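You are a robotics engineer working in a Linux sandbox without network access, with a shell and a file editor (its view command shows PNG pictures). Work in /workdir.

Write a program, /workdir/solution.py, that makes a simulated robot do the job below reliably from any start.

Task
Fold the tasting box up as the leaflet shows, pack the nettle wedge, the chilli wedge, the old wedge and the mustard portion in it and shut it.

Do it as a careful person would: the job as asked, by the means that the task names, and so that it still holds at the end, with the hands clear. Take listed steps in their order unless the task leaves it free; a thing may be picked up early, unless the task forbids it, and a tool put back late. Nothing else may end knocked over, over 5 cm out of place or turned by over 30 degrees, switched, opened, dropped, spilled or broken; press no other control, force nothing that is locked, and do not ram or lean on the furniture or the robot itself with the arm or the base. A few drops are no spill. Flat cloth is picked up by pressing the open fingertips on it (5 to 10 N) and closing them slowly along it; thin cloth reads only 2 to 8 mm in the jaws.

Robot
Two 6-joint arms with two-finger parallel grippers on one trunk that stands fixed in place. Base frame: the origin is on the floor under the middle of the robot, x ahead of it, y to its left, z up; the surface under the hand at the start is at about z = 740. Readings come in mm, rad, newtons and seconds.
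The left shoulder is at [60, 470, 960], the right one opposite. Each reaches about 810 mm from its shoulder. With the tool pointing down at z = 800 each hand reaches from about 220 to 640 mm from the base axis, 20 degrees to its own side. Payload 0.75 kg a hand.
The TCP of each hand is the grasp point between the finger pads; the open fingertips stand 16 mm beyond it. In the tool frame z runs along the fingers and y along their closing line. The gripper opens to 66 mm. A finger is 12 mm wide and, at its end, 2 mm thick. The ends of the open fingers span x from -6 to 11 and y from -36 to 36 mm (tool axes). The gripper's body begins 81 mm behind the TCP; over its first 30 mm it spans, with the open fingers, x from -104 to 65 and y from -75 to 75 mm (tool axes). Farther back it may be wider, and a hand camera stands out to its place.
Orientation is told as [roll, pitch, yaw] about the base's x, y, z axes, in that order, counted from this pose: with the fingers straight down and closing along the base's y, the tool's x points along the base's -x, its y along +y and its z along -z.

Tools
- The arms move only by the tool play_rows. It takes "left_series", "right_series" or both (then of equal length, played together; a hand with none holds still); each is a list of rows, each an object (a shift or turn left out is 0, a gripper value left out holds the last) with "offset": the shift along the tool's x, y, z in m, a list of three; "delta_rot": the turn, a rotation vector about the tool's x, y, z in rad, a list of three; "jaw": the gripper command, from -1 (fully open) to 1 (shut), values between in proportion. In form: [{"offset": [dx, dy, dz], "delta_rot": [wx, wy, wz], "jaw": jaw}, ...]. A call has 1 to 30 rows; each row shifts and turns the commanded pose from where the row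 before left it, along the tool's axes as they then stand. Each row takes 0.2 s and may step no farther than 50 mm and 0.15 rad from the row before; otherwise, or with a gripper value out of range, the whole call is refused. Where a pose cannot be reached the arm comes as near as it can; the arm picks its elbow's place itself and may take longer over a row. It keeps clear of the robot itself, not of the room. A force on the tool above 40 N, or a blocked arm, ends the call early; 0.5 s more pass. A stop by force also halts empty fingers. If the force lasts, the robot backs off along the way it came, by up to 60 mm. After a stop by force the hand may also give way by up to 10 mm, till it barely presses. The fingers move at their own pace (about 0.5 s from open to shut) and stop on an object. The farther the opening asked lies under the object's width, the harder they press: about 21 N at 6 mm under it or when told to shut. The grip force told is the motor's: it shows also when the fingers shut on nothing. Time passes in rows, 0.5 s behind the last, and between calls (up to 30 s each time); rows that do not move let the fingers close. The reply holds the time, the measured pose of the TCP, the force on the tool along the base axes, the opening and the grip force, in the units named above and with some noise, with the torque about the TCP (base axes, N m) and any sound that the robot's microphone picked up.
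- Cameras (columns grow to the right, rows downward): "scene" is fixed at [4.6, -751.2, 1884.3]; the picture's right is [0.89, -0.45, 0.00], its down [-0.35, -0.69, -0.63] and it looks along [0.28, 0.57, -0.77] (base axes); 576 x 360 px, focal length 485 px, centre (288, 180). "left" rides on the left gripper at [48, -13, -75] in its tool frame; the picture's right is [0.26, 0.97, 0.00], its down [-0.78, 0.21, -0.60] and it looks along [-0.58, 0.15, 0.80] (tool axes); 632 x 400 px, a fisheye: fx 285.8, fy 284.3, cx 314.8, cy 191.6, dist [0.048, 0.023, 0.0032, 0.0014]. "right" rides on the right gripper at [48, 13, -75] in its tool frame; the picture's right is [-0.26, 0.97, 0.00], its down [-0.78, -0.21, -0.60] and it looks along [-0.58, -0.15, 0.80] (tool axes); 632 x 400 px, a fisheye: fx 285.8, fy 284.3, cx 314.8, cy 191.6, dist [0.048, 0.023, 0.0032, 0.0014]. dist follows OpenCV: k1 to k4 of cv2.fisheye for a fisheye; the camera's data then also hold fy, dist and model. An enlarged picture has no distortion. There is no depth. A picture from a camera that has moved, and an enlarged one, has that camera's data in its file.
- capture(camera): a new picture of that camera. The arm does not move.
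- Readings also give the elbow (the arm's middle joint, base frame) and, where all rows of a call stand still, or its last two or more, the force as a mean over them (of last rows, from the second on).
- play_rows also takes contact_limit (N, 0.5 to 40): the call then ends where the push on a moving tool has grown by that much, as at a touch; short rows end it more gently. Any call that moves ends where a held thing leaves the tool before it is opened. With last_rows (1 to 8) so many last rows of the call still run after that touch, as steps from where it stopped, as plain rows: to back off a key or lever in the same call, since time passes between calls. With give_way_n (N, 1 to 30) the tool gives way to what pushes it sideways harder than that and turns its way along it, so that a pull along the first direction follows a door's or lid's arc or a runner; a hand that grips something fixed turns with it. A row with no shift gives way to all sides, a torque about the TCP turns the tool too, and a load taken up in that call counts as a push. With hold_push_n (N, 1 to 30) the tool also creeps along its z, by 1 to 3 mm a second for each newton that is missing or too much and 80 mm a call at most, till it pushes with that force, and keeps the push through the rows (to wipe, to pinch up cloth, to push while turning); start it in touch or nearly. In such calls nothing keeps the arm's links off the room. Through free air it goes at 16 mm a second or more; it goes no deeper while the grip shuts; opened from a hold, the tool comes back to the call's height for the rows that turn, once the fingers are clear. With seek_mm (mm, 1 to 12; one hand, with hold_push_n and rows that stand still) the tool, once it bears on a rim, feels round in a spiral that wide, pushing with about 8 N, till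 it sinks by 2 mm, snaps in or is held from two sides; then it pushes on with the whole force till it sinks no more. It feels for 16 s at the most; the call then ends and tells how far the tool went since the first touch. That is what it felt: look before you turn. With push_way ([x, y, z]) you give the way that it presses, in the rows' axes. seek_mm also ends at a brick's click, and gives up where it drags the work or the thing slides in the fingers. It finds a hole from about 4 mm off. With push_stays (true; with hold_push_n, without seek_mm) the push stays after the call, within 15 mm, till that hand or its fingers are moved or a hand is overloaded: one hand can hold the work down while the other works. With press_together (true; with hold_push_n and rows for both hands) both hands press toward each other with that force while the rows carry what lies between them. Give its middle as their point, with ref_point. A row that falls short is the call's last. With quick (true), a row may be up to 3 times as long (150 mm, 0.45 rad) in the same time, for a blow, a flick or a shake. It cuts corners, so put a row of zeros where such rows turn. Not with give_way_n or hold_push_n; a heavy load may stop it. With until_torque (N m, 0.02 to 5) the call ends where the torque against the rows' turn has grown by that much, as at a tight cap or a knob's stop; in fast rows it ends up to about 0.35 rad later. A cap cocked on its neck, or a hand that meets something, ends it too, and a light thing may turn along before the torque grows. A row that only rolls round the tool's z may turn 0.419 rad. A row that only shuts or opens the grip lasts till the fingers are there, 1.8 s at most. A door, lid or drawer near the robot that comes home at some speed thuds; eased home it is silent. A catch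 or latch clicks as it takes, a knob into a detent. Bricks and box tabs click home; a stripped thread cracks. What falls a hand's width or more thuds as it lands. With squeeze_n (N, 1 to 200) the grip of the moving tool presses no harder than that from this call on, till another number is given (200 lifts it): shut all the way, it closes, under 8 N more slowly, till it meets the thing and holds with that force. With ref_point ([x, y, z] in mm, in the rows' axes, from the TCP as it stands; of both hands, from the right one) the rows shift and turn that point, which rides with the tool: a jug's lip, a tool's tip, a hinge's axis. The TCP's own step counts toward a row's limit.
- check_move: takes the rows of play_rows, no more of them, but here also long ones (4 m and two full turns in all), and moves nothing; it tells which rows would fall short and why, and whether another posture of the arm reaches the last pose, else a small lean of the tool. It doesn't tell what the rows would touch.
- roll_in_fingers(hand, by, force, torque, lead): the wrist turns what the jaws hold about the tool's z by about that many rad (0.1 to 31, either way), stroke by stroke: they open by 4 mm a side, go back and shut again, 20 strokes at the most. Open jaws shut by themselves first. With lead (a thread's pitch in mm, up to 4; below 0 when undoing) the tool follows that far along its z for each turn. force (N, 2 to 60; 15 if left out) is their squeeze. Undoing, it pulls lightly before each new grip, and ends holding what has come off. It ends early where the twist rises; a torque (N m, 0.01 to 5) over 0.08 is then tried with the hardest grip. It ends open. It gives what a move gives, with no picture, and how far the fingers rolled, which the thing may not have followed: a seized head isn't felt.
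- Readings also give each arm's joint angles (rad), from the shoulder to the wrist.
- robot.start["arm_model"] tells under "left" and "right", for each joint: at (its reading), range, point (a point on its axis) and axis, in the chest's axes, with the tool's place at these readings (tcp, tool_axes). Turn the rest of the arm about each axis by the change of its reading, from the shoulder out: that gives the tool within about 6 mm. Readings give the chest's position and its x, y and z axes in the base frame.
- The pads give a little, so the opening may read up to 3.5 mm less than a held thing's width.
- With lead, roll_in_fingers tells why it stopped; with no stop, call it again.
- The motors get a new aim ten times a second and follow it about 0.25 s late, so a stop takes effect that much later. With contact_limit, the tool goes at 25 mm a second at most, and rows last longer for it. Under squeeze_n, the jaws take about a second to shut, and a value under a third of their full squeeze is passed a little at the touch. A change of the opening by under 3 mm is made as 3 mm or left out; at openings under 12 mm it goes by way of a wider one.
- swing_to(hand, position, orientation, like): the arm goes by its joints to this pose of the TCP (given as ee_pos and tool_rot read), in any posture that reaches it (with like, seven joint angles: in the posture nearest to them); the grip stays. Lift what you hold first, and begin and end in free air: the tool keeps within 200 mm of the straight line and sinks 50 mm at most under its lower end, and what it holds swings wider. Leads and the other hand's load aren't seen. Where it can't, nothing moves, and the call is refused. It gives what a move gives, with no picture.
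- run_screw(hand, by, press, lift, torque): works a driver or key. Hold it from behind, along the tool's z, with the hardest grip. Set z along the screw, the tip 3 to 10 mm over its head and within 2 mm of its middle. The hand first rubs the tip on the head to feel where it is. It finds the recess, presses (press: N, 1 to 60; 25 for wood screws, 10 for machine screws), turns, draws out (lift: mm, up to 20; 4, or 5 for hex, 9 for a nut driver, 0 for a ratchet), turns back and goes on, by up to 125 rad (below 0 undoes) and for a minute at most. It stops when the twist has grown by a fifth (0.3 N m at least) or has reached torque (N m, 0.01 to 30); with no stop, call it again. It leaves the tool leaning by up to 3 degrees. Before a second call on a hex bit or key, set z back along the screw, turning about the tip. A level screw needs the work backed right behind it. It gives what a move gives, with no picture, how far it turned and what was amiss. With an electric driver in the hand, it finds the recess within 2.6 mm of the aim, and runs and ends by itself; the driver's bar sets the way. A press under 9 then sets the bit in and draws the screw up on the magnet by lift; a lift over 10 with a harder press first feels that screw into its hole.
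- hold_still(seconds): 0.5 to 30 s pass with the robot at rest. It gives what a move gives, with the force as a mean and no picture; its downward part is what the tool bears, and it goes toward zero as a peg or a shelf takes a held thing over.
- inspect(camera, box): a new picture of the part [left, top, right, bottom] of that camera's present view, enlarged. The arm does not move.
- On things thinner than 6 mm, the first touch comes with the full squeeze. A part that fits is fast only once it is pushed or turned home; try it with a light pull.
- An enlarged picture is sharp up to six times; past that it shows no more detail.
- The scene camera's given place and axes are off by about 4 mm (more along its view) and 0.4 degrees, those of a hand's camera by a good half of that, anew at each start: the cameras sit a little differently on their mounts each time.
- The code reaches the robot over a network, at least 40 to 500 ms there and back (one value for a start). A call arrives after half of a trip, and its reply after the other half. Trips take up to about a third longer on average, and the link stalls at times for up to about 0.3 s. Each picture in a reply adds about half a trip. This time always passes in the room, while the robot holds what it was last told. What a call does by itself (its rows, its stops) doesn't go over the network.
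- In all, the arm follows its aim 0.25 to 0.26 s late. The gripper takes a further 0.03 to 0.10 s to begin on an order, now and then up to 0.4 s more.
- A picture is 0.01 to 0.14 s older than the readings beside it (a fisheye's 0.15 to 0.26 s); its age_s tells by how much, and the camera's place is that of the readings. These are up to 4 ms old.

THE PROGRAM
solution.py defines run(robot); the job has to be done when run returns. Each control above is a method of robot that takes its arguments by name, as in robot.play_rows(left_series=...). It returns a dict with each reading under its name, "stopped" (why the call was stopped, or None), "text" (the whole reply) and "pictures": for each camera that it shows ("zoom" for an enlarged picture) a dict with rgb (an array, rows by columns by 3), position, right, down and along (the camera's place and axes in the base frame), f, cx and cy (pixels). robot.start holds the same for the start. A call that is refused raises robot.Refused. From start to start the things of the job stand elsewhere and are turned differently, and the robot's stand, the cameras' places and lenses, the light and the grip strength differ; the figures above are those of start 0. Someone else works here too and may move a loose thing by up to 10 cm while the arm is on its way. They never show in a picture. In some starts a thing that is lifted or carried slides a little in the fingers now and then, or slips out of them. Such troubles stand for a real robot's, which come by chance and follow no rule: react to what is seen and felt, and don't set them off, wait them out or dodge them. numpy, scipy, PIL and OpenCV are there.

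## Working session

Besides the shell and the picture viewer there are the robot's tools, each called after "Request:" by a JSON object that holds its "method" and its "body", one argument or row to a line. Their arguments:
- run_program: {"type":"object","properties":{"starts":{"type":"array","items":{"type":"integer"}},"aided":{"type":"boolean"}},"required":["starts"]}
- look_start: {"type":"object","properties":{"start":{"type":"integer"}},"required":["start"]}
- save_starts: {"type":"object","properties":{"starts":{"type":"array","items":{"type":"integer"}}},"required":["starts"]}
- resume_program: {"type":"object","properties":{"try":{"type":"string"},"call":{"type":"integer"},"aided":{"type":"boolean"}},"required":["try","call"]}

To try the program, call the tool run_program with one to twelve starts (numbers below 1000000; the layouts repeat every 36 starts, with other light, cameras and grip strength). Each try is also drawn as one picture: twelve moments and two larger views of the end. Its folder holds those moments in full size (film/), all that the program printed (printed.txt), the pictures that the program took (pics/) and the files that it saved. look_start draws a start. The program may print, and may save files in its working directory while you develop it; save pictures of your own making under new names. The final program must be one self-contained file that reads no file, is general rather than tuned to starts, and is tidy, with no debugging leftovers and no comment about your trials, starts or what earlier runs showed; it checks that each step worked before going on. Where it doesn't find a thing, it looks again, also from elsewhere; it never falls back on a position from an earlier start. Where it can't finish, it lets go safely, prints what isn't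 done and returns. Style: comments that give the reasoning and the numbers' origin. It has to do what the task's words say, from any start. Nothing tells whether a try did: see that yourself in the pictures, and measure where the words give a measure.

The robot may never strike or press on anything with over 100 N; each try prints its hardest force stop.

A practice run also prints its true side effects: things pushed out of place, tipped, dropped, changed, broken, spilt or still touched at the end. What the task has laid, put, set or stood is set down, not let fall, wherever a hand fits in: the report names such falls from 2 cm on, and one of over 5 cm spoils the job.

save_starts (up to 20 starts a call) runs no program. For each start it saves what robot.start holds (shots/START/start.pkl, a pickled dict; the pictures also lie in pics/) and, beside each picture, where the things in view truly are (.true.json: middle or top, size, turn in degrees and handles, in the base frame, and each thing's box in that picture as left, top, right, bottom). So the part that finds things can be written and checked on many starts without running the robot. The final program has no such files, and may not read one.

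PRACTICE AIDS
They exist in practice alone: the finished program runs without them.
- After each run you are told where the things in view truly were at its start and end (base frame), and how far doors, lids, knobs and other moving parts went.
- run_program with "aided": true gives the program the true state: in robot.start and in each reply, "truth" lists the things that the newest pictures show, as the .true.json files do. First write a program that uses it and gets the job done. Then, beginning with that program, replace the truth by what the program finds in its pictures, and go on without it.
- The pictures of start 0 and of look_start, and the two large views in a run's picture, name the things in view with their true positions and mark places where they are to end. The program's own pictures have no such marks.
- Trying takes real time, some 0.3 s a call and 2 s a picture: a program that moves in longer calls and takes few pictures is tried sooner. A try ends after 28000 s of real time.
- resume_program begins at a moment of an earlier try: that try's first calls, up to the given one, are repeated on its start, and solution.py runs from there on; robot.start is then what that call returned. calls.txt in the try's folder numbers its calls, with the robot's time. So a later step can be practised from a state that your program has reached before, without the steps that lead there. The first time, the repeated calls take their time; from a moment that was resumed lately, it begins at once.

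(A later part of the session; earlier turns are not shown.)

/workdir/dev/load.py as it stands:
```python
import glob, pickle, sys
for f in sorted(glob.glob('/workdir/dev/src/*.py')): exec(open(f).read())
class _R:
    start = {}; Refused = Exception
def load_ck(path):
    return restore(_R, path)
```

```bash
cd /workdir; cat dev/src/90_dev.py; cat dev/src/45_items.py; cat dev/exp/whole.py dev/build.sh; ls runs/102_start95 runs/102_start95/pics | head -30; ls runs/102_start95/pics | wc -l; cat runs/102_start95/printed.txt
```

```text
# ======================= DEV ONLY =======================
import pickle, json, os
np.set_printoptions(precision=1, suppress=True, linewidth=220)
class Tap:
    def __init__(s, robot): s._r = robot; s.n = 0; s.last = robot.start; s.start = robot.start; s.Refused = robot.Refused; s.truth = {}; s.log = []; s.verbose = False
    def __getattr__(s, name):
        f = getattr(s._r, name)
        def call(**k):
            s.n += 1
            r = f(**k)
            if 'left_ee_pos' in r: s.last = r
            for t in r.get('truth') or []: s.truth[t['name'].replace('tasting box ', '')] = dict(t, n=s.n)
            snd = [l for l in r['text'].split('\n') if 'sound' in l.lower() or 'heard' in l.lower() or 'click' in l.lower()]
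            if snd or r['stopped']: print('   call', s.n, name, snd, r['stopped'])
            if 'out of reach' in r['text']: print('   call', s.n, [l for l in r['text'].split('\n') if 'truth' not in l and 'joint' not in l][:12], {a: b for a, b in k.items()} if s.verbose else '')
            return r
        return call
def checkpoint(obj, name, **extra):
    rig = getattr(obj, 'rig', obj); tap = rig.robot; rig.robot = None
    import sys, types; m = types.ModuleType(__name__); m.__dict__.update(globals()); sys.modules[__name__] = m
    pk = getattr(obj, 'packer', None); keep = pk and pk.views
    if pk: pk.views = []
    pickle.dump((obj, tap.n, extra), open(f'ck_{name}.pkl', 'wb')); rig.robot = tap
    if pk: pk.views = keep
    print(f'CHECKPOINT {name} call {tap.n}')
def restore(robot, path):
    class U(pickle.Unpickler):
        def find_class(s, m, n): return globals()[n] if n in globals() and 'numpy' not in m else super().find_class(m, n)
    obj, n, extra = U(open(path, 'rb')).load(); rig = getattr(obj, 'rig', obj); rig.robot = Tap(robot); rig.robot.n = n; rig.mute = False; rig.adrift = getattr(rig, 'adrift', set()); rig.usual = getattr(rig, 'usual', dict.fromkeys(('left', 'right', 'scene'), (vec(0.05, 0), np.log(120))))
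    for a in rig.arms.values():
        if not hasattr(a, 'strain'): a.strain = np.zeros(6)
        if not hasattr(a, 'bias'): a.bias = np.zeros(6)
        if not hasattr(a, 'push'): a.push = np.zeros(3)
    return obj, extra
SHORT = {'right side': 'nS', 'left side': 'fS', 'right front ear': 'nFE', 'left front ear': 'fFE', 'right back ear': 'nBE', 'left back ear': 'fBE', 'front wall': 'FW', 'wall top': 'WT', 'inner wall': 'IW', 'back wall': 'BW', 'lid': 'LID', 'right lid wing': 'nW', 'left lid wing': 'fW', 'lid flap': 'FL'}
def tr(rig):
    t = rig.robot.truth; b = t.get('tasting box')
    return (f"box {b['centre']} {(b['yaw'])%360-180:.0f} t{b['tilt']} " if b else '') + ' '.join(f"{v}={t[k]['now']:.0f}" + ('' if t[k]['n'] == rig.robot.n else '?') for k, v in SHORT.items() if k in t and abs(t[k]['now']) > 0.5)
def snap(rig, name, B, lo=(-170, -200, 0), hi=(170, 230, 130)):
    pts = apply(B, [(a, b, c) for a in (lo[0], hi[0]) for b in (lo[1], hi[1]) for c in (lo[2], hi[2])])
    v = rig.overview(pts); im = np.clip(v.rgb[..., ::-1], 0, 255).astype('u1').copy()
    cv2.putText(im, name, (4, 16), 0, 0.55, (0, 255, 255), 1); cv2.imwrite(f'snap_{rig.robot.n:04d}.png', im)
    return v
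def st(rig, hand, B, tag=''):
    a = rig.arms[hand]; Bi = inverse(B)
    print(tag, hand[0], 'aim', apply(Bi, apply(a.tool(a.aim), TIP)), 'tip', apply(Bi, a.tip()), 'w', a.width, 'F', B[:3, :3].T @ a.force, tr(rig))
TRUE = {'right side': 'near side', 'left side': 'far side', 'right front ear': 'near front ear', 'left front ear': 'far front ear', 'right back ear': 'near back ear', 'left back ear': 'far back ear', 'front wall': 'front', 'wall top': 'top', 'inner wall': 'inner', 'back wall': 'back', 'lid': 'lid', 'right lid wing': 'near wing', 'left lid wing': 'far wing', 'lid flap': 'flap'}
def true_angles(rig):
    t = rig.robot.truth; return {v: t[k]['now'] for k, v in TRUE.items() if k in t}
def hand_boxes(jaw):
    b = [('rail', (-22, -75, -98), (22, 75, -73)), ('mount', (-118, -25, -138), (-25, 25, -95)), ('cam', (20, -30, -97), (65, 30, -70)), ('wrist', (-35, -40, -230), (35, 40, -98))]
    for s in (1, -1):
        for z0, z1 in ((8, 16), (-2, 8), (-15, -2), (-30, -15), (-45, -30), (-73, -45)):
            f = min(1, (16 - (0.6 * z0 + 0.4 * z1)) / 73); y = sorted((s * jaw / 2, s * (jaw / 2 + 2 + 25 * f)))
            b.append(('finger' if z1 > -40 else 'fbase', (-4 - 26 * f, y[0], z0), (10 + 20 * f, y[1], z1)))
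    return [n for n, _, _ in b], np.array([l for _, l, _ in b], float), np.array([h for _, _, h in b], float)
_G = np.array([(a, b, c) for a in np.linspace(0, 1, 5) for b in np.linspace(0, 1, 5) for c in np.linspace(0, 1, 5) if sum(x in (0, 1) for x in (a, b, c)) >= 2])
def hand_points(jaw):
    n, lo, hi = hand_boxes(jaw); return np.repeat(n, len(_G)), (lo[:, None] + (hi - lo)[:, None] * _G).reshape(-1, 3)
def to_hand(T, jaw, P):
    n, lo, hi = hand_boxes(jaw); Q = apply(inverse(T), P)[:, None]; d = np.maximum(lo - Q, Q - hi)
    return n, np.linalg.norm(np.maximum(d, 0), axis=2) + np.minimum(d.max(2), 0)
def panel_points(B, angles):
    M = folded(angles); names, P = [], []
    for k, p in PANELS.items():
        c = p.corners + UP * 1.4
        if abs((M[k][2, 2]) - 1) < 1e-3 and abs(M[k][2, 3]) < 1: continue
        e = np.vstack([np.linspace(a, b, int(np.linalg.norm(b - a) / 6) + 2) for a, b in zip(c, np.roll(c, -1, 0))])
        e = np.vstack([e] + [c.mean(0) + (e[::2] - c.mean(0)) * f for f in (0.75, 0.5, 0.25)])
        P.append(apply(B @ M[k], e)); names += [k] * len(e)
    return np.array(names), (np.vstack(P) if P else np.zeros((0, 3)))
def clearances(rig, state, B=None, angles=None):
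    """state: hand -> (q, jaw, push)"""
    out = {}; T = {h: rig.arms[h].tool(state[h][0]) for h in HANDS}
    def put_(k, d): out[k] = min(out.get(k, 999), d)
    for h, o in (HANDS, HANDS[::-1]):
        n, P = hand_points(state[h][1]); P = apply(T[h], P)
        m, d = to_hand(T[o], state[o][1], P); i, j = np.unravel_index(d.argmin(), d.shape); put_(f'{h[0]}.{n[i]}-{o[0]}.{m[j]}', d.min())
        body = n != 'finger'; i = P[body, 2].argmin(); put_(f'{h[0]}.{n[body][i]}-table', P[body, 2].min() - TABLE)
        a = rig.arms[h]; C = apply(a.nominal(state[h][0] + sum(a.loads(state[h][0], state[h][2]))), hand_points(state[h][1])[1])
        put_(f'{h[0]}-platform', np.maximum(C[:, 0] - 180, C[:, 2] - 840).min())
        d = (590 + 0.577 * (P[:, 2] - TABLE) - P[:, 0]) * 0.866 + 999 * (np.abs(P[:, 1]) > 340); put_(f'{h[0]}.{n[d.argmin()]}-leaflet', d.min())
        q = state[h][0]; m = deg(np.minimum(q - Q_MIN, Q_MAX - q)); put_(f'{h[0]}-q{m.argmin() + 1}', m.min()); put_(f'{h[0]}-singular', abs(deg(q[4])))
        put_(f'{h[0]}-reach', 606 - np.linalg.norm(a.links(state[h][0])[1] - a.shoulder))
        if angles:
            pn, PP = panel_points(B, angles)
            if len(PP):
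                m, d = to_hand(T[h], state[h][1], PP); d = d[:, [k != 'finger' for k in m]]; m = [k for k in m if k != 'finger']
                i, j = np.unravel_index(d.argmin(), d.shape); put_(f'{h[0]}.{m[j]}-{pn[i]}', d.min())
    return out
WORST = {}
_play = Rig.play
def _checked(self, tracks, **options):
    if getattr(self, 'watch', True) and isinstance(self.robot, Tap):
        worst = {}; st_ = {h: (a.aim, a.width if a.jaw is None else a.jaw, a.push) for h, a in self.arms.items()}
        B = truthB(self) if 'tasting box' in self.robot.truth else None; ang = true_angles(self) if B is not None else None
        if B is None: B, ang = getattr(self, 'devB', None), getattr(self, 'devang', None)
        for i in range(max(len(t) for t in tracks.values())):
            for h, t in tracks.items():
                s = t[min(i, len(t) - 1)]; st_[h] = (s[0], st_[h][1] if s[1] is None else s[1], s[2] if len(s) > 2 and s[2] is not None else np.zeros(3))
            for k, d in clearances(self, st_, B, ang).items(): worst[k] = min(worst.get(k, 999), d)
        for k, d in worst.items(): WORST[k] = min(WORST.get(k, 999), d)
        bad = {k: round(d) for k, d in worst.items() if d < (3 if 'finger' in k else 4 if '-q' in k or 'sing' in k else 10)}
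        if bad and not getattr(self, 'mute', False) and bad != getattr(self, 'lastbad', None): print('   !! call', self.robot.n + 1, bad)
        self.lastbad = bad
    return _play(self, tracks, **options)
Rig.play = _checked
def shot(rig, hand, name=''):
    im = rig.robot.capture(camera=hand)['pictures'][hand]['rgb'][..., ::-1].copy()
    cv2.putText(im, name, (4, 16), 0, 0.55, (0, 255, 255), 1); cv2.imwrite(f'snap_{rig.robot.n:04d}.png', im)
import traceback, sys
def guarded(f):
    def g(robot):
        try: f(robot)
        except Exception as e: print('EXC', repr(e), [(x.name, x.lineno) for x in traceback.extract_tb(sys.exc_info()[2])][1:])
    return g
def quiet(f):
    """prints go to log.txt, so that the tool's reply stays short"""
    def g(robot):
        out = sys.stdout; sys.stdout = open('log.txt', 'w', buffering=1)
        try: guarded(f)(robot)
        finally: sys.stdout = out
        print(open('log.txt').read()[-200:].split('\n', 1)[-1])
    return g
log = print
def short(k): return {v: SHORT[t] for t, v in TRUE.items()}.get(k, k)
def dev_seen(f, views, shape, ranges):
    rig = f.rig; t = true_angles(rig); n = rig.robot.n
    print(f'SEE {n} {shape.values([])} n{shape.support}', ' '.join(f"{short(k)}={a:.0f}" + (f"({t[k]:.0f})" if k in t else '') for k, a in shape.angles.items() if k not in f.fixed), tr(rig)[:32] if t else '')
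    pickle.dump(dict(views=[(v.lens, v.T, cv2.imencode('.png', np.clip(v.raw, 0, 255).astype('u1'))[1]) for v in views], before=(f.shape.place, f.shape.angles), after=(shape.place, shape.angles), ranges=ranges, fixed=list(f.fixed), truth=t), open(f'see_{n:04d}.pkl', 'wb'))
def dev_note(f, hand, F, tag):
    rig = f.rig; a, b = f.finger(hand, F, -1), f.finger(hand, F, 1); t = rig.robot.truth
    ch = ' '.join(f"{v}={t[k]['now']:.0f}" for k, v in SHORT.items() if k in t and t[k]['n'] == rig.robot.n and abs(t[k]['now'] - f.angle(TRUE[k])) > 2.5 and (not getattr(f, 'only', None) or v in f.only))
    print(f"  {tag}: in({a[0]:.1f},{a[2]:.1f}) out({b[0]:.1f},{b[2]:.1f}) g{rig.robot.last.get(hand + '_grasp_force', 0):.0f} F{F[:3, :3].T @ felt(rig.arms[hand])} {ch}" + (f" TILT{t['tasting box']['tilt']}" if t.get('tasting box', {}).get('tilt', 0) > 1 else ''))
def felt(a):
    J = np.stack([a.loads(a.q, d)[1] for d in np.eye(3)], 1)
    w = STIFFNESS / STIFFNESS.max()
    return np.linalg.lstsq(J * w[:, None] ** 0.5, (a.aim + a.strain - a.q) * w ** 0.5, rcond=None)[0]
_vinit = View.__init__
def _vi(self, picture, T, mount=None, usual=None): _vinit(self, picture, T, mount, usual); self.raw = picture['rgb']
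View.__init__ = _vi
def truthB(rig):
    b = rig.robot.truth['tasting box']; return flat(b['centre'][0], b['centre'][1], rad(b['yaw'] - 180))
def dev_item(rig, name, hand):
    t = rig.robot.truth.get(name)
    if not t: return ''
    return f"tip {rig.arms[hand].tip()} true {t['centre']} y{t['yaw']} t{t['tilt']}" + ('' if t['n'] == rig.robot.n else '?')
def dev_lid(box, tag):
    rig = box.rig; F = box.shape.frame; b = rig.robot.truth.get('tasting box', {'centre': [], 'tilt': ''})
    print(' ', tag, 'L', box.finger('left', F)[1:], rig.arms['left'].force[1:], 'R', *[box.finger('right', F @ crease(NONE, V), k)[::2] for k in (1, -1)], rig.arms['right'].force[1:], 'box', b['centre'][:2], b['tilt'],
          ' '.join(f"{SHORT[k]}={t['now']:.0f}" + ('' if t['n'] == rig.robot.n else '?') for k, t in rig.robot.truth.items() if k in ('lid', 'back wall', 'lid flap')))
_aread = Arm.read
def _ar(self, reply): _aread(self, reply); self.force = np.array(reply[self.name + "_wrist_force"])
Arm.read = _ar


# ---------------------------------------------------------------------------------------------
# Finding the portions in pictures
# ---------------------------------------------------------------------------------------------
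# A wedge is a sector 83 mm long and 53 mm wide, the mustard a tub of 53 mm; all are 24 mm high.
# A portion's frame has its origin under its centre of mass, and x toward a wedge's rind.

PORTIONS = ("nettle wedge", "chilli wedge", "old wedge", "mustard portion")
HIGH = 24.0
APEX = 54.0              # from a wedge's point to its centre of mass


def ring(angles, radius, height, x=0):
    return np.stack([x + radius * np.cos(angles), radius * np.sin(angles), np.full(len(angles), height)], 1)


WEDGE = np.vstack([np.vstack([(-APEX, 0, z), ring(rad(np.linspace(-18.6, 18.6, 5)), radius, z, -APEX)])
                   for radius, z in ((81, HIGH), (83, HIGH - 4), (83, 0))])
TUB = np.vstack([ring(rad(np.arange(0, 360, 15)), radius, z) for radius, z in ((26.5, HIGH), (22, 0))])


def silhouette(solid, yaw, eye, spacing):
    """The outline of a solid as it is seen from the eye, on the plane of its top: evenly spaced
    points, and which of 24 ways their normals point."""
    X = solid @ about_z(yaw).T
    X = eye + (X - eye) * ((eye[2] - HIGH) / (eye[2] - X[:, 2:]))
    hull = cv2.convexHull(X[:, :2].astype(np.float32))[:, 0].astype(float)
    edges = np.roll(hull, -1, 0) - hull
    ends = np.r_[0, np.cumsum(np.linalg.norm(edges, axis=1))]
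    s = np.arange(spacing / 2, ends[-1], spacing)
    i = np.searchsorted(ends, s) - 1
    ways = np.round(np.arctan2(-edges[i, 0], edges[i, 1]) / rad(15)).astype(int) % 24
    return hull[i] + unit(edges[i]) * (s - ends[i])[:, None], ways


class Plan:
    """A view laid onto the plane of the portions' tops, within `span` mm of a place, with maps
    of how sharp an edge faces each of 24 ways and has bare table or card beyond it."""

    MARGIN = 110         # the longest way from a wedge's middle to its outline in a slanting view

    def __init__(self, view, centre, span, cell, ground):
        self.view, self.cell, self.pad = view, cell, int(self.MARGIN / cell)
        self.top = ground + HIGH
        self.x, self.y = (c + cell * np.arange(-int(s / cell) - self.pad, int(s / cell) + self.pad + 1)
                          for c, s in zip(centre, np.broadcast_to(span, 2)))
        X = np.stack(np.broadcast_arrays(self.x[:, None], self.y, self.top), -1)
        px = view.project(X)
        shows = view.unhidden(X.reshape(-1, 3)).reshape(X.shape[:2]) | (view.mount is None)
        # Shadows and glare change the light softly, and the hue hardly at all.
        layers = [view.sample(image, px) for image in (view.hue[..., 0], view.hue[..., 1], 0.4 * view.light)]
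        bare = shows & ((view.sample(view.green, px) > 0.5) | (view.sample(view.card, px) > 0.65) & (ground > TABLE))
        blur = max(1.0, np.linalg.norm(view.T[:3, 3] - X[len(X) // 2, X.shape[1] // 2]) / view.lens["f"] / cell * 0.6)
        slopes = np.nan_to_num(np.gradient(cv2.GaussianBlur(np.stack(layers, -1), (0, 0), blur), axis=(0, 1)))
        self.edges = []
        for way in rad(np.arange(0, 360, 15)):
            n = vec(np.cos(way), np.sin(way))
            across, along = (np.linalg.norm(np.tensordot(d, slopes, 1), axis=-1) for d in (n, n[::-1] * (1, -1)))
            beyond = np.roll(bare, -np.round(n * (2 * blur + 3 / cell)).astype(int), (0, 1))
            sharp = np.maximum(across - along, 0) * blur
            self.edges.append((sharp / (sharp + 0.025) * beyond).astype(np.float32))

    def best(self, solid, yaws, rows, columns):
        """The best score and place of a solid with its middle in the given ranges of cells."""
        eye = self.view.T[:3, 3] - (self.x[sum(rows) // 2], self.y[sum(columns) // 2], self.top - HIGH)
        best = (0.0, None)
        for yaw in yaws:
            points, ways = silhouette(solid, yaw, eye, 2.5 * self.cell)
            cells = np.clip(np.round(points / self.cell).astype(int), -self.pad, self.pad)
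            score = sum(self.edges[way][rows[0] + i:rows[1] + i, columns[0] + j:columns[1] + j]
                        for (i, j), way in zip(cells, ways)) / len(ways)
            i, j = np.unravel_index(score.argmax(), score.shape)
            if score[i, j] > best[0]:
                best = (score[i, j], vec(self.x[rows[0] + i], self.y[columns[0] + j], yaw))
        return best

    def tiles(self, size):
        """The area in parts so small that a solid looks alike all over each."""
        cuts = [np.linspace(self.pad, len(a) - self.pad, int((len(a) - 2 * self.pad) * self.cell / size) + 2).astype(int)
                for a in (self.x, self.y)]
        return [(rows, columns) for rows in zip(cuts[0], cuts[0][1:]) for columns in zip(cuts[1], cuts[1][1:])]


def kind_of(view, solid, place, ground):
    """Which portion a matched outline is, by the colour of its top beside the label; or None."""
    spots = (ring(rad(np.arange(0, 360, 15)), 21, HIGH) if solid is TUB else
             np.array([(x, y * (x + APEX), HIGH) for x in np.arange(-36, -17, 3.0) for y in (-0.15, 0, 0.15)]))
    px = view.project(apply(flat(*place), spots) + UP * (ground - TABLE))
    red, blue, light = (np.median(np.nan_to_num(view.sample(image, px)))
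                        for image in (view.hue[..., 0], view.hue[..., 1], view.light - view.table_light))
    if solid is TUB:
        return "mustard portion" if red > -0.12 and red - blue > 0.3 else None
    if red > 0.25:
        return "chilli wedge"
    if red < -0.15:
        return "nettle wedge" if blue < -0.27 else None       # the table is a bluer green
    return "old wedge" if red - blue < 0.25 and light > -0.3 else None


def portions_in(view, centre, span, ground=TABLE):
    """The portions within `span` mm of a place, as (score, name, place), the surest first.

    A portion in full view scores 0.55 to 0.9; edges that only happen to fit score up to 0.4.
    """
    plan, found = Plan(view, centre, span, 2.5, ground), []
    rough = [(*plan.best(solid, yaws, *tile), solid) for tile in plan.tiles(50)
             for solid, yaws in ((WEDGE, rad(np.arange(0, 360, 8))), (TUB, [0]))]
    for score, place, solid in sorted(rough, key=lambda match: -match[0]):
        if score < 0.36 or any(np.linalg.norm(place[:2] - other[:2]) < 35 for _, _, other in found):
            continue
        plan = Plan(view, place[:2], 6, 1.0, ground)
        turns = rad(np.arange(-9, 10, 1.5)) if solid is WEDGE else np.zeros(1)
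        fine, place = plan.best(solid, place[2] + turns, *plan.tiles(50)[0])
        if fine > 0.3:
            found.append(((score + fine) / 2, kind_of(view, solid, place, ground), place))
    return [match for match in found if match[1]]


def footprint(name, place):
    return apply(flat(*place), WEDGE if "wedge" in name else TUB)


def width_of(name):
    """What the jaws read on a portion (mm)."""
    return 34 if "wedge" in name else 50
_run = run
Rig.watch = False
def run(robot):
    tap = Tap(robot)
    try: _run(tap)
    finally:
        class R: robot = tap
        r = tap.capture(camera='scene'); print('END', r.get('time_s'), tap.n, tr(R))
#!/bin/bash
cd /workdir; cat dev/src/*.py $1 > solution.py; echo 'run = quiet(run)' >> solution.py; python3 -m py_compile solution.py
runs/102_start95:
calls.txt
film
film.png
pics
printed.txt
solution.py

runs/102_start95/pics:
000_left.json
000_left.png
000_right.json
000_right.png
000_scene.json
000_scene.png
003_scene.json
003_scene.png
004_zoom.json
004_zoom.png
005_zoom.json
005_zoom.png
006_zoom.json
006_zoom.png
007_zoom.json
007_zoom.png
011_left.json
011_left.png
014_left.json
014_left.png
018_left.json
318
Not done: fold the wings and the flap in, shut the lid (the far wing would not stay up).
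```

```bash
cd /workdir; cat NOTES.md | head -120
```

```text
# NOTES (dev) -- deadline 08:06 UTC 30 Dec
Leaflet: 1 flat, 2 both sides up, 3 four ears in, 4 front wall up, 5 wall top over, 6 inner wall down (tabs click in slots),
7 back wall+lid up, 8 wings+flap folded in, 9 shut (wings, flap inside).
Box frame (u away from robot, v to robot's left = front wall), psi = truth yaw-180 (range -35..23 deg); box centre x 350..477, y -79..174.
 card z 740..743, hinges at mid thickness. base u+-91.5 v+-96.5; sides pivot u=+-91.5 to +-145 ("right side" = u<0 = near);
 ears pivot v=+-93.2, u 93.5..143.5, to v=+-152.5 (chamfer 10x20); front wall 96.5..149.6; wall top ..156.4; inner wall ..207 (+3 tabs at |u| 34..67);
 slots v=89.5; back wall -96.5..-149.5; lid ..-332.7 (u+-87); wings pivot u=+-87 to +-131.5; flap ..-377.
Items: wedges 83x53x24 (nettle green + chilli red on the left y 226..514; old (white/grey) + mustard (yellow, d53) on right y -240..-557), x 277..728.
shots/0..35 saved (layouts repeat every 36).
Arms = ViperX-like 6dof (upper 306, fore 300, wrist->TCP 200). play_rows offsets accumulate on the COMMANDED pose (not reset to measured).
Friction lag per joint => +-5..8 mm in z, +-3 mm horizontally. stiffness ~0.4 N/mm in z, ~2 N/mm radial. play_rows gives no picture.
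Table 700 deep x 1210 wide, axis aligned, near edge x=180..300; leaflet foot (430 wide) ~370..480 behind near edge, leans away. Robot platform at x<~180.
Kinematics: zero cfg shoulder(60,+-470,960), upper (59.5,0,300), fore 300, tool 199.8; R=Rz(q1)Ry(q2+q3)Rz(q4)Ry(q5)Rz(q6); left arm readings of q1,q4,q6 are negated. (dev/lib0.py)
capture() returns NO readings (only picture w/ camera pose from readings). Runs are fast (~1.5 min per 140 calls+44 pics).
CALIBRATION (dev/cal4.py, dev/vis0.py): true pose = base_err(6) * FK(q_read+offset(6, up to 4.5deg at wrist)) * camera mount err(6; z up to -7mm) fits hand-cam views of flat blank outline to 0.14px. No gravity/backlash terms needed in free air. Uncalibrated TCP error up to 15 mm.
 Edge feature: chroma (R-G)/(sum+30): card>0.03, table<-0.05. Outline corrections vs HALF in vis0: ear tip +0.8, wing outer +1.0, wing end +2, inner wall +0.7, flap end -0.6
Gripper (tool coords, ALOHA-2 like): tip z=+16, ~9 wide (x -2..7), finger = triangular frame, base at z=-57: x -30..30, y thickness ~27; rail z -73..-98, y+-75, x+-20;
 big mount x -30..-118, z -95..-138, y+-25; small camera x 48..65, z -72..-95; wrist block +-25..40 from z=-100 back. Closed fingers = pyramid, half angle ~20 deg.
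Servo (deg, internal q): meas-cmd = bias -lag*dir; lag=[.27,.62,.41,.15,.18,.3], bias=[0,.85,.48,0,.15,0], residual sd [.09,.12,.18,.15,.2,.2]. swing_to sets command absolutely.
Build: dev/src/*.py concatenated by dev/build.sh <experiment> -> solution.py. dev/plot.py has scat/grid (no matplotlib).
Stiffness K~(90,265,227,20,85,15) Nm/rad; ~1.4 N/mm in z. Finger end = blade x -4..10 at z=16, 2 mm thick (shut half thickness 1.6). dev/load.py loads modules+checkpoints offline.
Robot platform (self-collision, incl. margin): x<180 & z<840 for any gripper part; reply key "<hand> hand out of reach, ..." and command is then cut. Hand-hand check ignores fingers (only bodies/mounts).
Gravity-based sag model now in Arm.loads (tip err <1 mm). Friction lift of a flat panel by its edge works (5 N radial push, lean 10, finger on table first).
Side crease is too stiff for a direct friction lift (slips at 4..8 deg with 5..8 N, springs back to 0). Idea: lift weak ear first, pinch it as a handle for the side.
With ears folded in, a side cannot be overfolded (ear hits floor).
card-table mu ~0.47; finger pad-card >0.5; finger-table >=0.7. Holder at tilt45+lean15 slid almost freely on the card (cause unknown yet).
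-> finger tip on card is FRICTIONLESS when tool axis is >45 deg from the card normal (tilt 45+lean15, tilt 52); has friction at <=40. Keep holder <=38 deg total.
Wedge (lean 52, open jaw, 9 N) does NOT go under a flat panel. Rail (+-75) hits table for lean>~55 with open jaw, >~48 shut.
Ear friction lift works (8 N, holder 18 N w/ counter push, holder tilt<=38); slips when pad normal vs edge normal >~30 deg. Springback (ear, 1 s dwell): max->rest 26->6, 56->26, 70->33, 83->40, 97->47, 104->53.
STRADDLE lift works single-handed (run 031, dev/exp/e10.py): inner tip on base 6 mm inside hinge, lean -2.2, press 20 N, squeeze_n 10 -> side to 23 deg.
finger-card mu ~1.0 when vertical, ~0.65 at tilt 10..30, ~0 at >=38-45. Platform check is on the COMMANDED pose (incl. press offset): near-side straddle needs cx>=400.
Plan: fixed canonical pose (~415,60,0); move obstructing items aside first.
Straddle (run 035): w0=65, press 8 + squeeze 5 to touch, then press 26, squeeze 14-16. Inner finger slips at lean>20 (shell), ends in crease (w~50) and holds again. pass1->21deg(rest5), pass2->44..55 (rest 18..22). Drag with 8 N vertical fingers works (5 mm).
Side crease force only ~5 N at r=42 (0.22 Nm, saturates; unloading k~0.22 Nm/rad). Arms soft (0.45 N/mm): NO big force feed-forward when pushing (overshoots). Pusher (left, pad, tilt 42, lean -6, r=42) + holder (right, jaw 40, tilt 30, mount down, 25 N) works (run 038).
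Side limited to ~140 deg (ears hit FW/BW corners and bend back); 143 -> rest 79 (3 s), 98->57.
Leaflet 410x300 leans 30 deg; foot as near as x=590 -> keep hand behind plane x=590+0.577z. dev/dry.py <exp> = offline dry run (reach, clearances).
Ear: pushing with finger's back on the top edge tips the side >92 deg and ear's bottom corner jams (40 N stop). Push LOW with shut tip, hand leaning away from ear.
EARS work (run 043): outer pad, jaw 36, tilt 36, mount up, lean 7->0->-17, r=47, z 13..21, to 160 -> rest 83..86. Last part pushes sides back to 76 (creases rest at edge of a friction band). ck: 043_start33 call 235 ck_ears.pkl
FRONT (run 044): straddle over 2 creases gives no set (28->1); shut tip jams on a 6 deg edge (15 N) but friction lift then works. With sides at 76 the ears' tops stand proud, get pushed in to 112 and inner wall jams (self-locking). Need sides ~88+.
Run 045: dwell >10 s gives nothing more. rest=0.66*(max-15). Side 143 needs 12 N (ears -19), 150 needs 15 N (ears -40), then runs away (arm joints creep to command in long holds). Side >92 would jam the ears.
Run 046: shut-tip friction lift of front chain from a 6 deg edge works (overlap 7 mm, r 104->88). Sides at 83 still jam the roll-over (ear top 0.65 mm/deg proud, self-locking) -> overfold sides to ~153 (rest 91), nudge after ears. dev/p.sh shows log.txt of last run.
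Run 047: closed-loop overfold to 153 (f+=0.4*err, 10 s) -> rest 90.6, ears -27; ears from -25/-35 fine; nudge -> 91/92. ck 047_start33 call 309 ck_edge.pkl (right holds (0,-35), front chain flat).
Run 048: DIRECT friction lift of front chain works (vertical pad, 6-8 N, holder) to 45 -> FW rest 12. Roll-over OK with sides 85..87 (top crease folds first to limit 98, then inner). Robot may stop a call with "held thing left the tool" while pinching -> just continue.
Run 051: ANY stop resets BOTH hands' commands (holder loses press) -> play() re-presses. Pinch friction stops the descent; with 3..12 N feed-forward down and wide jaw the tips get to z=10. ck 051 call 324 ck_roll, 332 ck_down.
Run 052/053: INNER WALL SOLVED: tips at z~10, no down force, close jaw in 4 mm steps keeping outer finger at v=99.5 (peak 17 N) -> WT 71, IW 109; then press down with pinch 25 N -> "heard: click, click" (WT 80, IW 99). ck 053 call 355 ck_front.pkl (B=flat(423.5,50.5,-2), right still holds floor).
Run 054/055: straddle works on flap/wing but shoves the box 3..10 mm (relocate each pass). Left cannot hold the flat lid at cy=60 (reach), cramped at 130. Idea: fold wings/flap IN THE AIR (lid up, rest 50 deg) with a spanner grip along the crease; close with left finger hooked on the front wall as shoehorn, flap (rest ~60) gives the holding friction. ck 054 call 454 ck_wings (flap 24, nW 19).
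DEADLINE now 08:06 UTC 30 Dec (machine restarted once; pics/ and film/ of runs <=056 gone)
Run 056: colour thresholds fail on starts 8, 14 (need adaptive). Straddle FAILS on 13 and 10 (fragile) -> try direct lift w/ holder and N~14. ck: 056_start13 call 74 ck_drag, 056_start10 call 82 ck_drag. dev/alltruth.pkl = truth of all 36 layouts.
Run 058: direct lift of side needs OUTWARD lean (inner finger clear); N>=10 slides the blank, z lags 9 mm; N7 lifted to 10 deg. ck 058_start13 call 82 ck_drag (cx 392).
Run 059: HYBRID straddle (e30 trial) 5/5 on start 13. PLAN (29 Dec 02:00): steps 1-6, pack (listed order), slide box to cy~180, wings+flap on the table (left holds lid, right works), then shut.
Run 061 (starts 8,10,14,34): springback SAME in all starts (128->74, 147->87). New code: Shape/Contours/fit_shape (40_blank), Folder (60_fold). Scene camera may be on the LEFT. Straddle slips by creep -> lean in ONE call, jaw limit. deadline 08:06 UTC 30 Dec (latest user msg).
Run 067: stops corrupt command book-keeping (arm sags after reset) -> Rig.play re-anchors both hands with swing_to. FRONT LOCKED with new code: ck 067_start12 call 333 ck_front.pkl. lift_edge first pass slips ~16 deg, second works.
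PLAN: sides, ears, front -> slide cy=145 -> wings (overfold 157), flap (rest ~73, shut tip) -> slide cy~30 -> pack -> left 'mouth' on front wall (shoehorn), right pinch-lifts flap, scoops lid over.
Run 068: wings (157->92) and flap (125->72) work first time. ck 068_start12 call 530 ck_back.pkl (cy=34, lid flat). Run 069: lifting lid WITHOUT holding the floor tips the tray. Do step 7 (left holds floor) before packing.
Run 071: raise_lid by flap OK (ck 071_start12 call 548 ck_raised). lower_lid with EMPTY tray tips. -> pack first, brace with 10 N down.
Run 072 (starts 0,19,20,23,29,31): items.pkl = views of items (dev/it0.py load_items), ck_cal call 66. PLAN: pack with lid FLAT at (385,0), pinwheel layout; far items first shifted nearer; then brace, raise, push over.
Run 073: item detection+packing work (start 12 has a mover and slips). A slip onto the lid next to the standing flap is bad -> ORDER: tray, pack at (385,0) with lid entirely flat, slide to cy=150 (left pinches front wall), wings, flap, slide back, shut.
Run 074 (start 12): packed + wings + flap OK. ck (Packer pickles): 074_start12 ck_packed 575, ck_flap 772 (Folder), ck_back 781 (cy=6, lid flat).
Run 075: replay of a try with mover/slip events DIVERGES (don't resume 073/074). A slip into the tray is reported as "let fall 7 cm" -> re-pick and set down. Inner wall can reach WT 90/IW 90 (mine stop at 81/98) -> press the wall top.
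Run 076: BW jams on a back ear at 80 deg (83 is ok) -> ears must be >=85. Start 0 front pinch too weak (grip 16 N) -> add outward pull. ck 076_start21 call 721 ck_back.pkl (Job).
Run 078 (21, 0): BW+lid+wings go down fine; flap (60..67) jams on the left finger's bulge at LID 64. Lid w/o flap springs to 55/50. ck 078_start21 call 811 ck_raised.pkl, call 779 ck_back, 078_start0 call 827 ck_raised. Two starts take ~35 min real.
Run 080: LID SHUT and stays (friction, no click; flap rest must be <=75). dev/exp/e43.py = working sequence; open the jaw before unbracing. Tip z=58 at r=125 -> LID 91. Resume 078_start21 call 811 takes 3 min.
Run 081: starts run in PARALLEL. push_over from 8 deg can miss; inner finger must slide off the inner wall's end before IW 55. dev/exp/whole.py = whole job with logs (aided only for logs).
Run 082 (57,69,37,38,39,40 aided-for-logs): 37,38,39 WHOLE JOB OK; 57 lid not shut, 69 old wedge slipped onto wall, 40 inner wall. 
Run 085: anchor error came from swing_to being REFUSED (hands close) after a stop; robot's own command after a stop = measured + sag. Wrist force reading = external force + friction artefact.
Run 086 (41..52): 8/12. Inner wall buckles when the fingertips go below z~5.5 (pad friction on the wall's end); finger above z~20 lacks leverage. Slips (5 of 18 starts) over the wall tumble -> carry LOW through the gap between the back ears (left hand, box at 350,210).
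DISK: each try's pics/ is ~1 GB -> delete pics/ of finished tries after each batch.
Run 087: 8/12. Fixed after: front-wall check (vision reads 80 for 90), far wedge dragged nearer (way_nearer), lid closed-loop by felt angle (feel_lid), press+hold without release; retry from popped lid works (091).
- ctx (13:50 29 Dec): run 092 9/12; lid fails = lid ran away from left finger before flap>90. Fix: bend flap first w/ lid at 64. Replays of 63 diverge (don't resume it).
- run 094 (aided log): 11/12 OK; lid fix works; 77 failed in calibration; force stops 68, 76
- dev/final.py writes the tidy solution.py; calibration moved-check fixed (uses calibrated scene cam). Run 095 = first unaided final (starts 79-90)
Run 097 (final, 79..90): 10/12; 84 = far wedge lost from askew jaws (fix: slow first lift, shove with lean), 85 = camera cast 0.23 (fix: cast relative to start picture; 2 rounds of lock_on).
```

```bash
cd /workdir; head -5 runs/102_start95/calls.txt; wc -l runs/102_start95/calls.txt; ls runs/102_start95/pics/*.png | tail -50 | xargs -n1 basename | tr '\n' ' '; cat dev/look84.py; tail -75 runs/102_start95/calls.txt | cut -c1-160
```

```text
1 1.4 s swing_to
2 3.2 s swing_to
3 3.4 s capture
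4 4.0 s inspect
5 4.2 s inspect
1089 runs/102_start95/calls.txt
608_left.png 611_left.png 612_right.png 617_left.png 624_left.png 638_left.png 639_right.png 643_left.png 652_left.png 664_left.png 665_right.png 669_left.png 672_left.png 673_right.png 677_right.png 684_right.png 700_left.png 701_right.png 705_left.png 710_left.png 725_left.png 726_right.png 730_left.png 733_left.png 734_right.png 738_right.png 746_right.png 762_left.png 763_right.png 767_left.png 775_left.png 790_left.png 791_right.png 795_left.png 804_left.png 805_right.png 827_left.png 828_right.png 851_left.png 852_right.png 875_left.png 876_right.png 898_left.png 899_right.png 922_left.png 923_right.png 949_left.png 950_right.png 975_left.png 976_right.png exec(open('/workdir/dev/load.py').read())
import json
from PIL import Image
def pic(f):
    p = json.load(open(f[:-3] + 'json')); p['rgb'] = np.array(Image.open(f).convert('RGB')); return p
def recal(D):
    S = D.split('start')[1]
    files = sorted(glob.glob(f'/workdir/runs/{D}/pics/*.png'), key=lambda f: int(f.split('/')[-1].split('_')[0]))[3:]
    st_ = pickle.load(open(f'/workdir/shots/{S}/start.pkl', 'rb'))
    class Rb:
        start = st_; Refused = Exception; i = 0
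        def nxt(s):
            s.i += 1; return pic(files[s.i - 1])
        def capture(s, camera): return {'pictures': {camera: s.nxt()}}
        def inspect(s, **k): return {'pictures': {'zoom': s.nxt()}}
    rb = Rb(); rig = Rig(rb)
    blank = rig.find(Shape((400, 0, 0)))
    shots = [(None, None, lock_on(v, blank)) for v in rig.close_ups(blank)]
    for hand, arm in rig.arms.items():
        for T in rig.calibration_poses(hand, blank.frame):
            p = rb.nxt(); q = arm.joints_for(camera_pose(p) @ inverse(arm.mount), arm.solve(T))
            v = View(p, arm.camera(q), arm.mount); shots.append((hand, q, lock_on(v, blank)))
    shots = [s for s in shots if s[2] is not None]
    misfit, rig.scene, place = adjust(rig.arms, shots, camera_pose(rig.scene_picture), blank.place)
    return rig
def view_of(rig, f):
    p = pic(f); arm = rig.arms['left' if 'left' in f else 'right']
    T = camera_pose(p) @ inverse(arm.mount)
    q0 = arm.solve(T)
    q = arm.joints_for(T, q0 if q0 is not None else arm.solve(rig.rest_pose(arm.name)))
    return View(p, arm.camera(q), arm.mount), arm.tool(q), p
if __name__ == '__main__':
    D = sys.argv[1]; rig = recal(D); ims = []
    for n in sys.argv[2:]:
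        f, = glob.glob(f'/workdir/runs/{D}/pics/{n}_*.png')
        v, T, p = view_of(rig, f)
        found = portions_in(v, (665, -350), 125)
        print(n, 'tip', np.round(apply(T, TIP)), 'z', np.round(T[:3, 2], 2), 'x', np.round(T[:3, 0], 2), [(round(float(s), 2), k[:3], np.round(p * (1, 1, 57.3)).tolist()) for s, k, p in found])
        im = p['rgb'].copy()
        for s, k, pl in found:
            for px in v.project(footprint(k, pl)): cv2.circle(im, tuple(int(a) for a in px), 2, (255, 0, 0), -1)
        for px in v.project(footprint('wedge', vec(670, -341, rad(94)))): cv2.circle(im, tuple(int(a) for a in px), 2, (0, 0, 255), -1)
        cv2.putText(im, n, (10, 30), 0, 1, (255, 255, 0), 2); ims.append(im)
    while len(ims) % 3: ims.append(ims[0] * 0)
    Image.fromarray(np.vstack([np.hstack(ims[i:i + 3]) for i in range(0, len(ims), 3)])).save('/workdir/dev/v.png')
1015 2124.9 s play_rows
1016 2126.0 s play_rows
1017 2127.1 s play_rows
1018 2129.7 s play_rows
1019 2136.2 s play_rows
1020 2137.7 s play_rows
1021 2138.7 s play_rows
1022 2139.8 s play_rows
1023 2140.9 s play_rows
1024 2141.9 s play_rows
1025 2143.8 s play_rows
1026 2145.1 s play_rows
1027 2151.8 s play_rows
1028 2153.7 s play_rows
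1029 2156.7 s play_rows
1030 2158.6 s play_rows
1031 2160.9 s play_rows
1032 2162.0 s play_rows
1033 2165.2 s play_rows
1034 2172.1 s play_rows
1035 2173.2 s hold_still
1036 2173.4 s capture
1037 2173.7 s capture
1038 2181.0 s play_rows
1039 2182.7 s play_rows
1040 2183.7 s play_rows
1041 2184.8 s play_rows
1042 2185.9 s play_rows
1043 2186.9 s play_rows
1044 2189.6 s play_rows
1045 2196.2 s play_rows
1046 2197.7 s play_rows
1047 2198.8 s play_rows
1048 2199.9 s play_rows
1049 2201.0 s play_rows
1050 2202.9 s play_rows
1051 2204.1 s play_rows
1052 2210.8 s play_rows
1053 2212.7 s play_rows
1054 2215.8 s play_rows
1055 2217.7 s play_rows
1056 2219.9 s play_rows
1057 2221.0 s play_rows
1058 2224.3 s play_rows
1059 2231.1 s play_rows
1060 2232.3 s hold_still
1061 2232.4 s capture
1062 2232.7 s capture
1063 2240.0 s play_rows
1064 2241.7 s play_rows
1065 2242.8 s play_rows
1066 2243.8 s play_rows
1067 2246.5 s play_rows
1068 2253.1 s play_rows
1069 2254.6 s play_rows
1070 2255.7 s play_rows
1071 2256.7 s play_rows
1072 2258.6 s play_rows
1073 2259.9 s play_rows
1074 2266.6 s play_rows
1075 2268.4 s play_rows
1076 2271.6 s play_rows
1077 2273.5 s play_rows
1078 2275.8 s play_rows
1079 2277.0 s play_rows
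1080 2280.4 s play_rows
1081 2287.1 s play_rows
1082 2288.3 s hold_still
1083 2288.5 s capture
1084 2288.8 s capture
1085 2290.8 s play_rows
1086 2292.1 s play_rows
1087 2293.6 s play_rows
1088 2294.9 s play_rows
1089 2298.5 s play_rows
```

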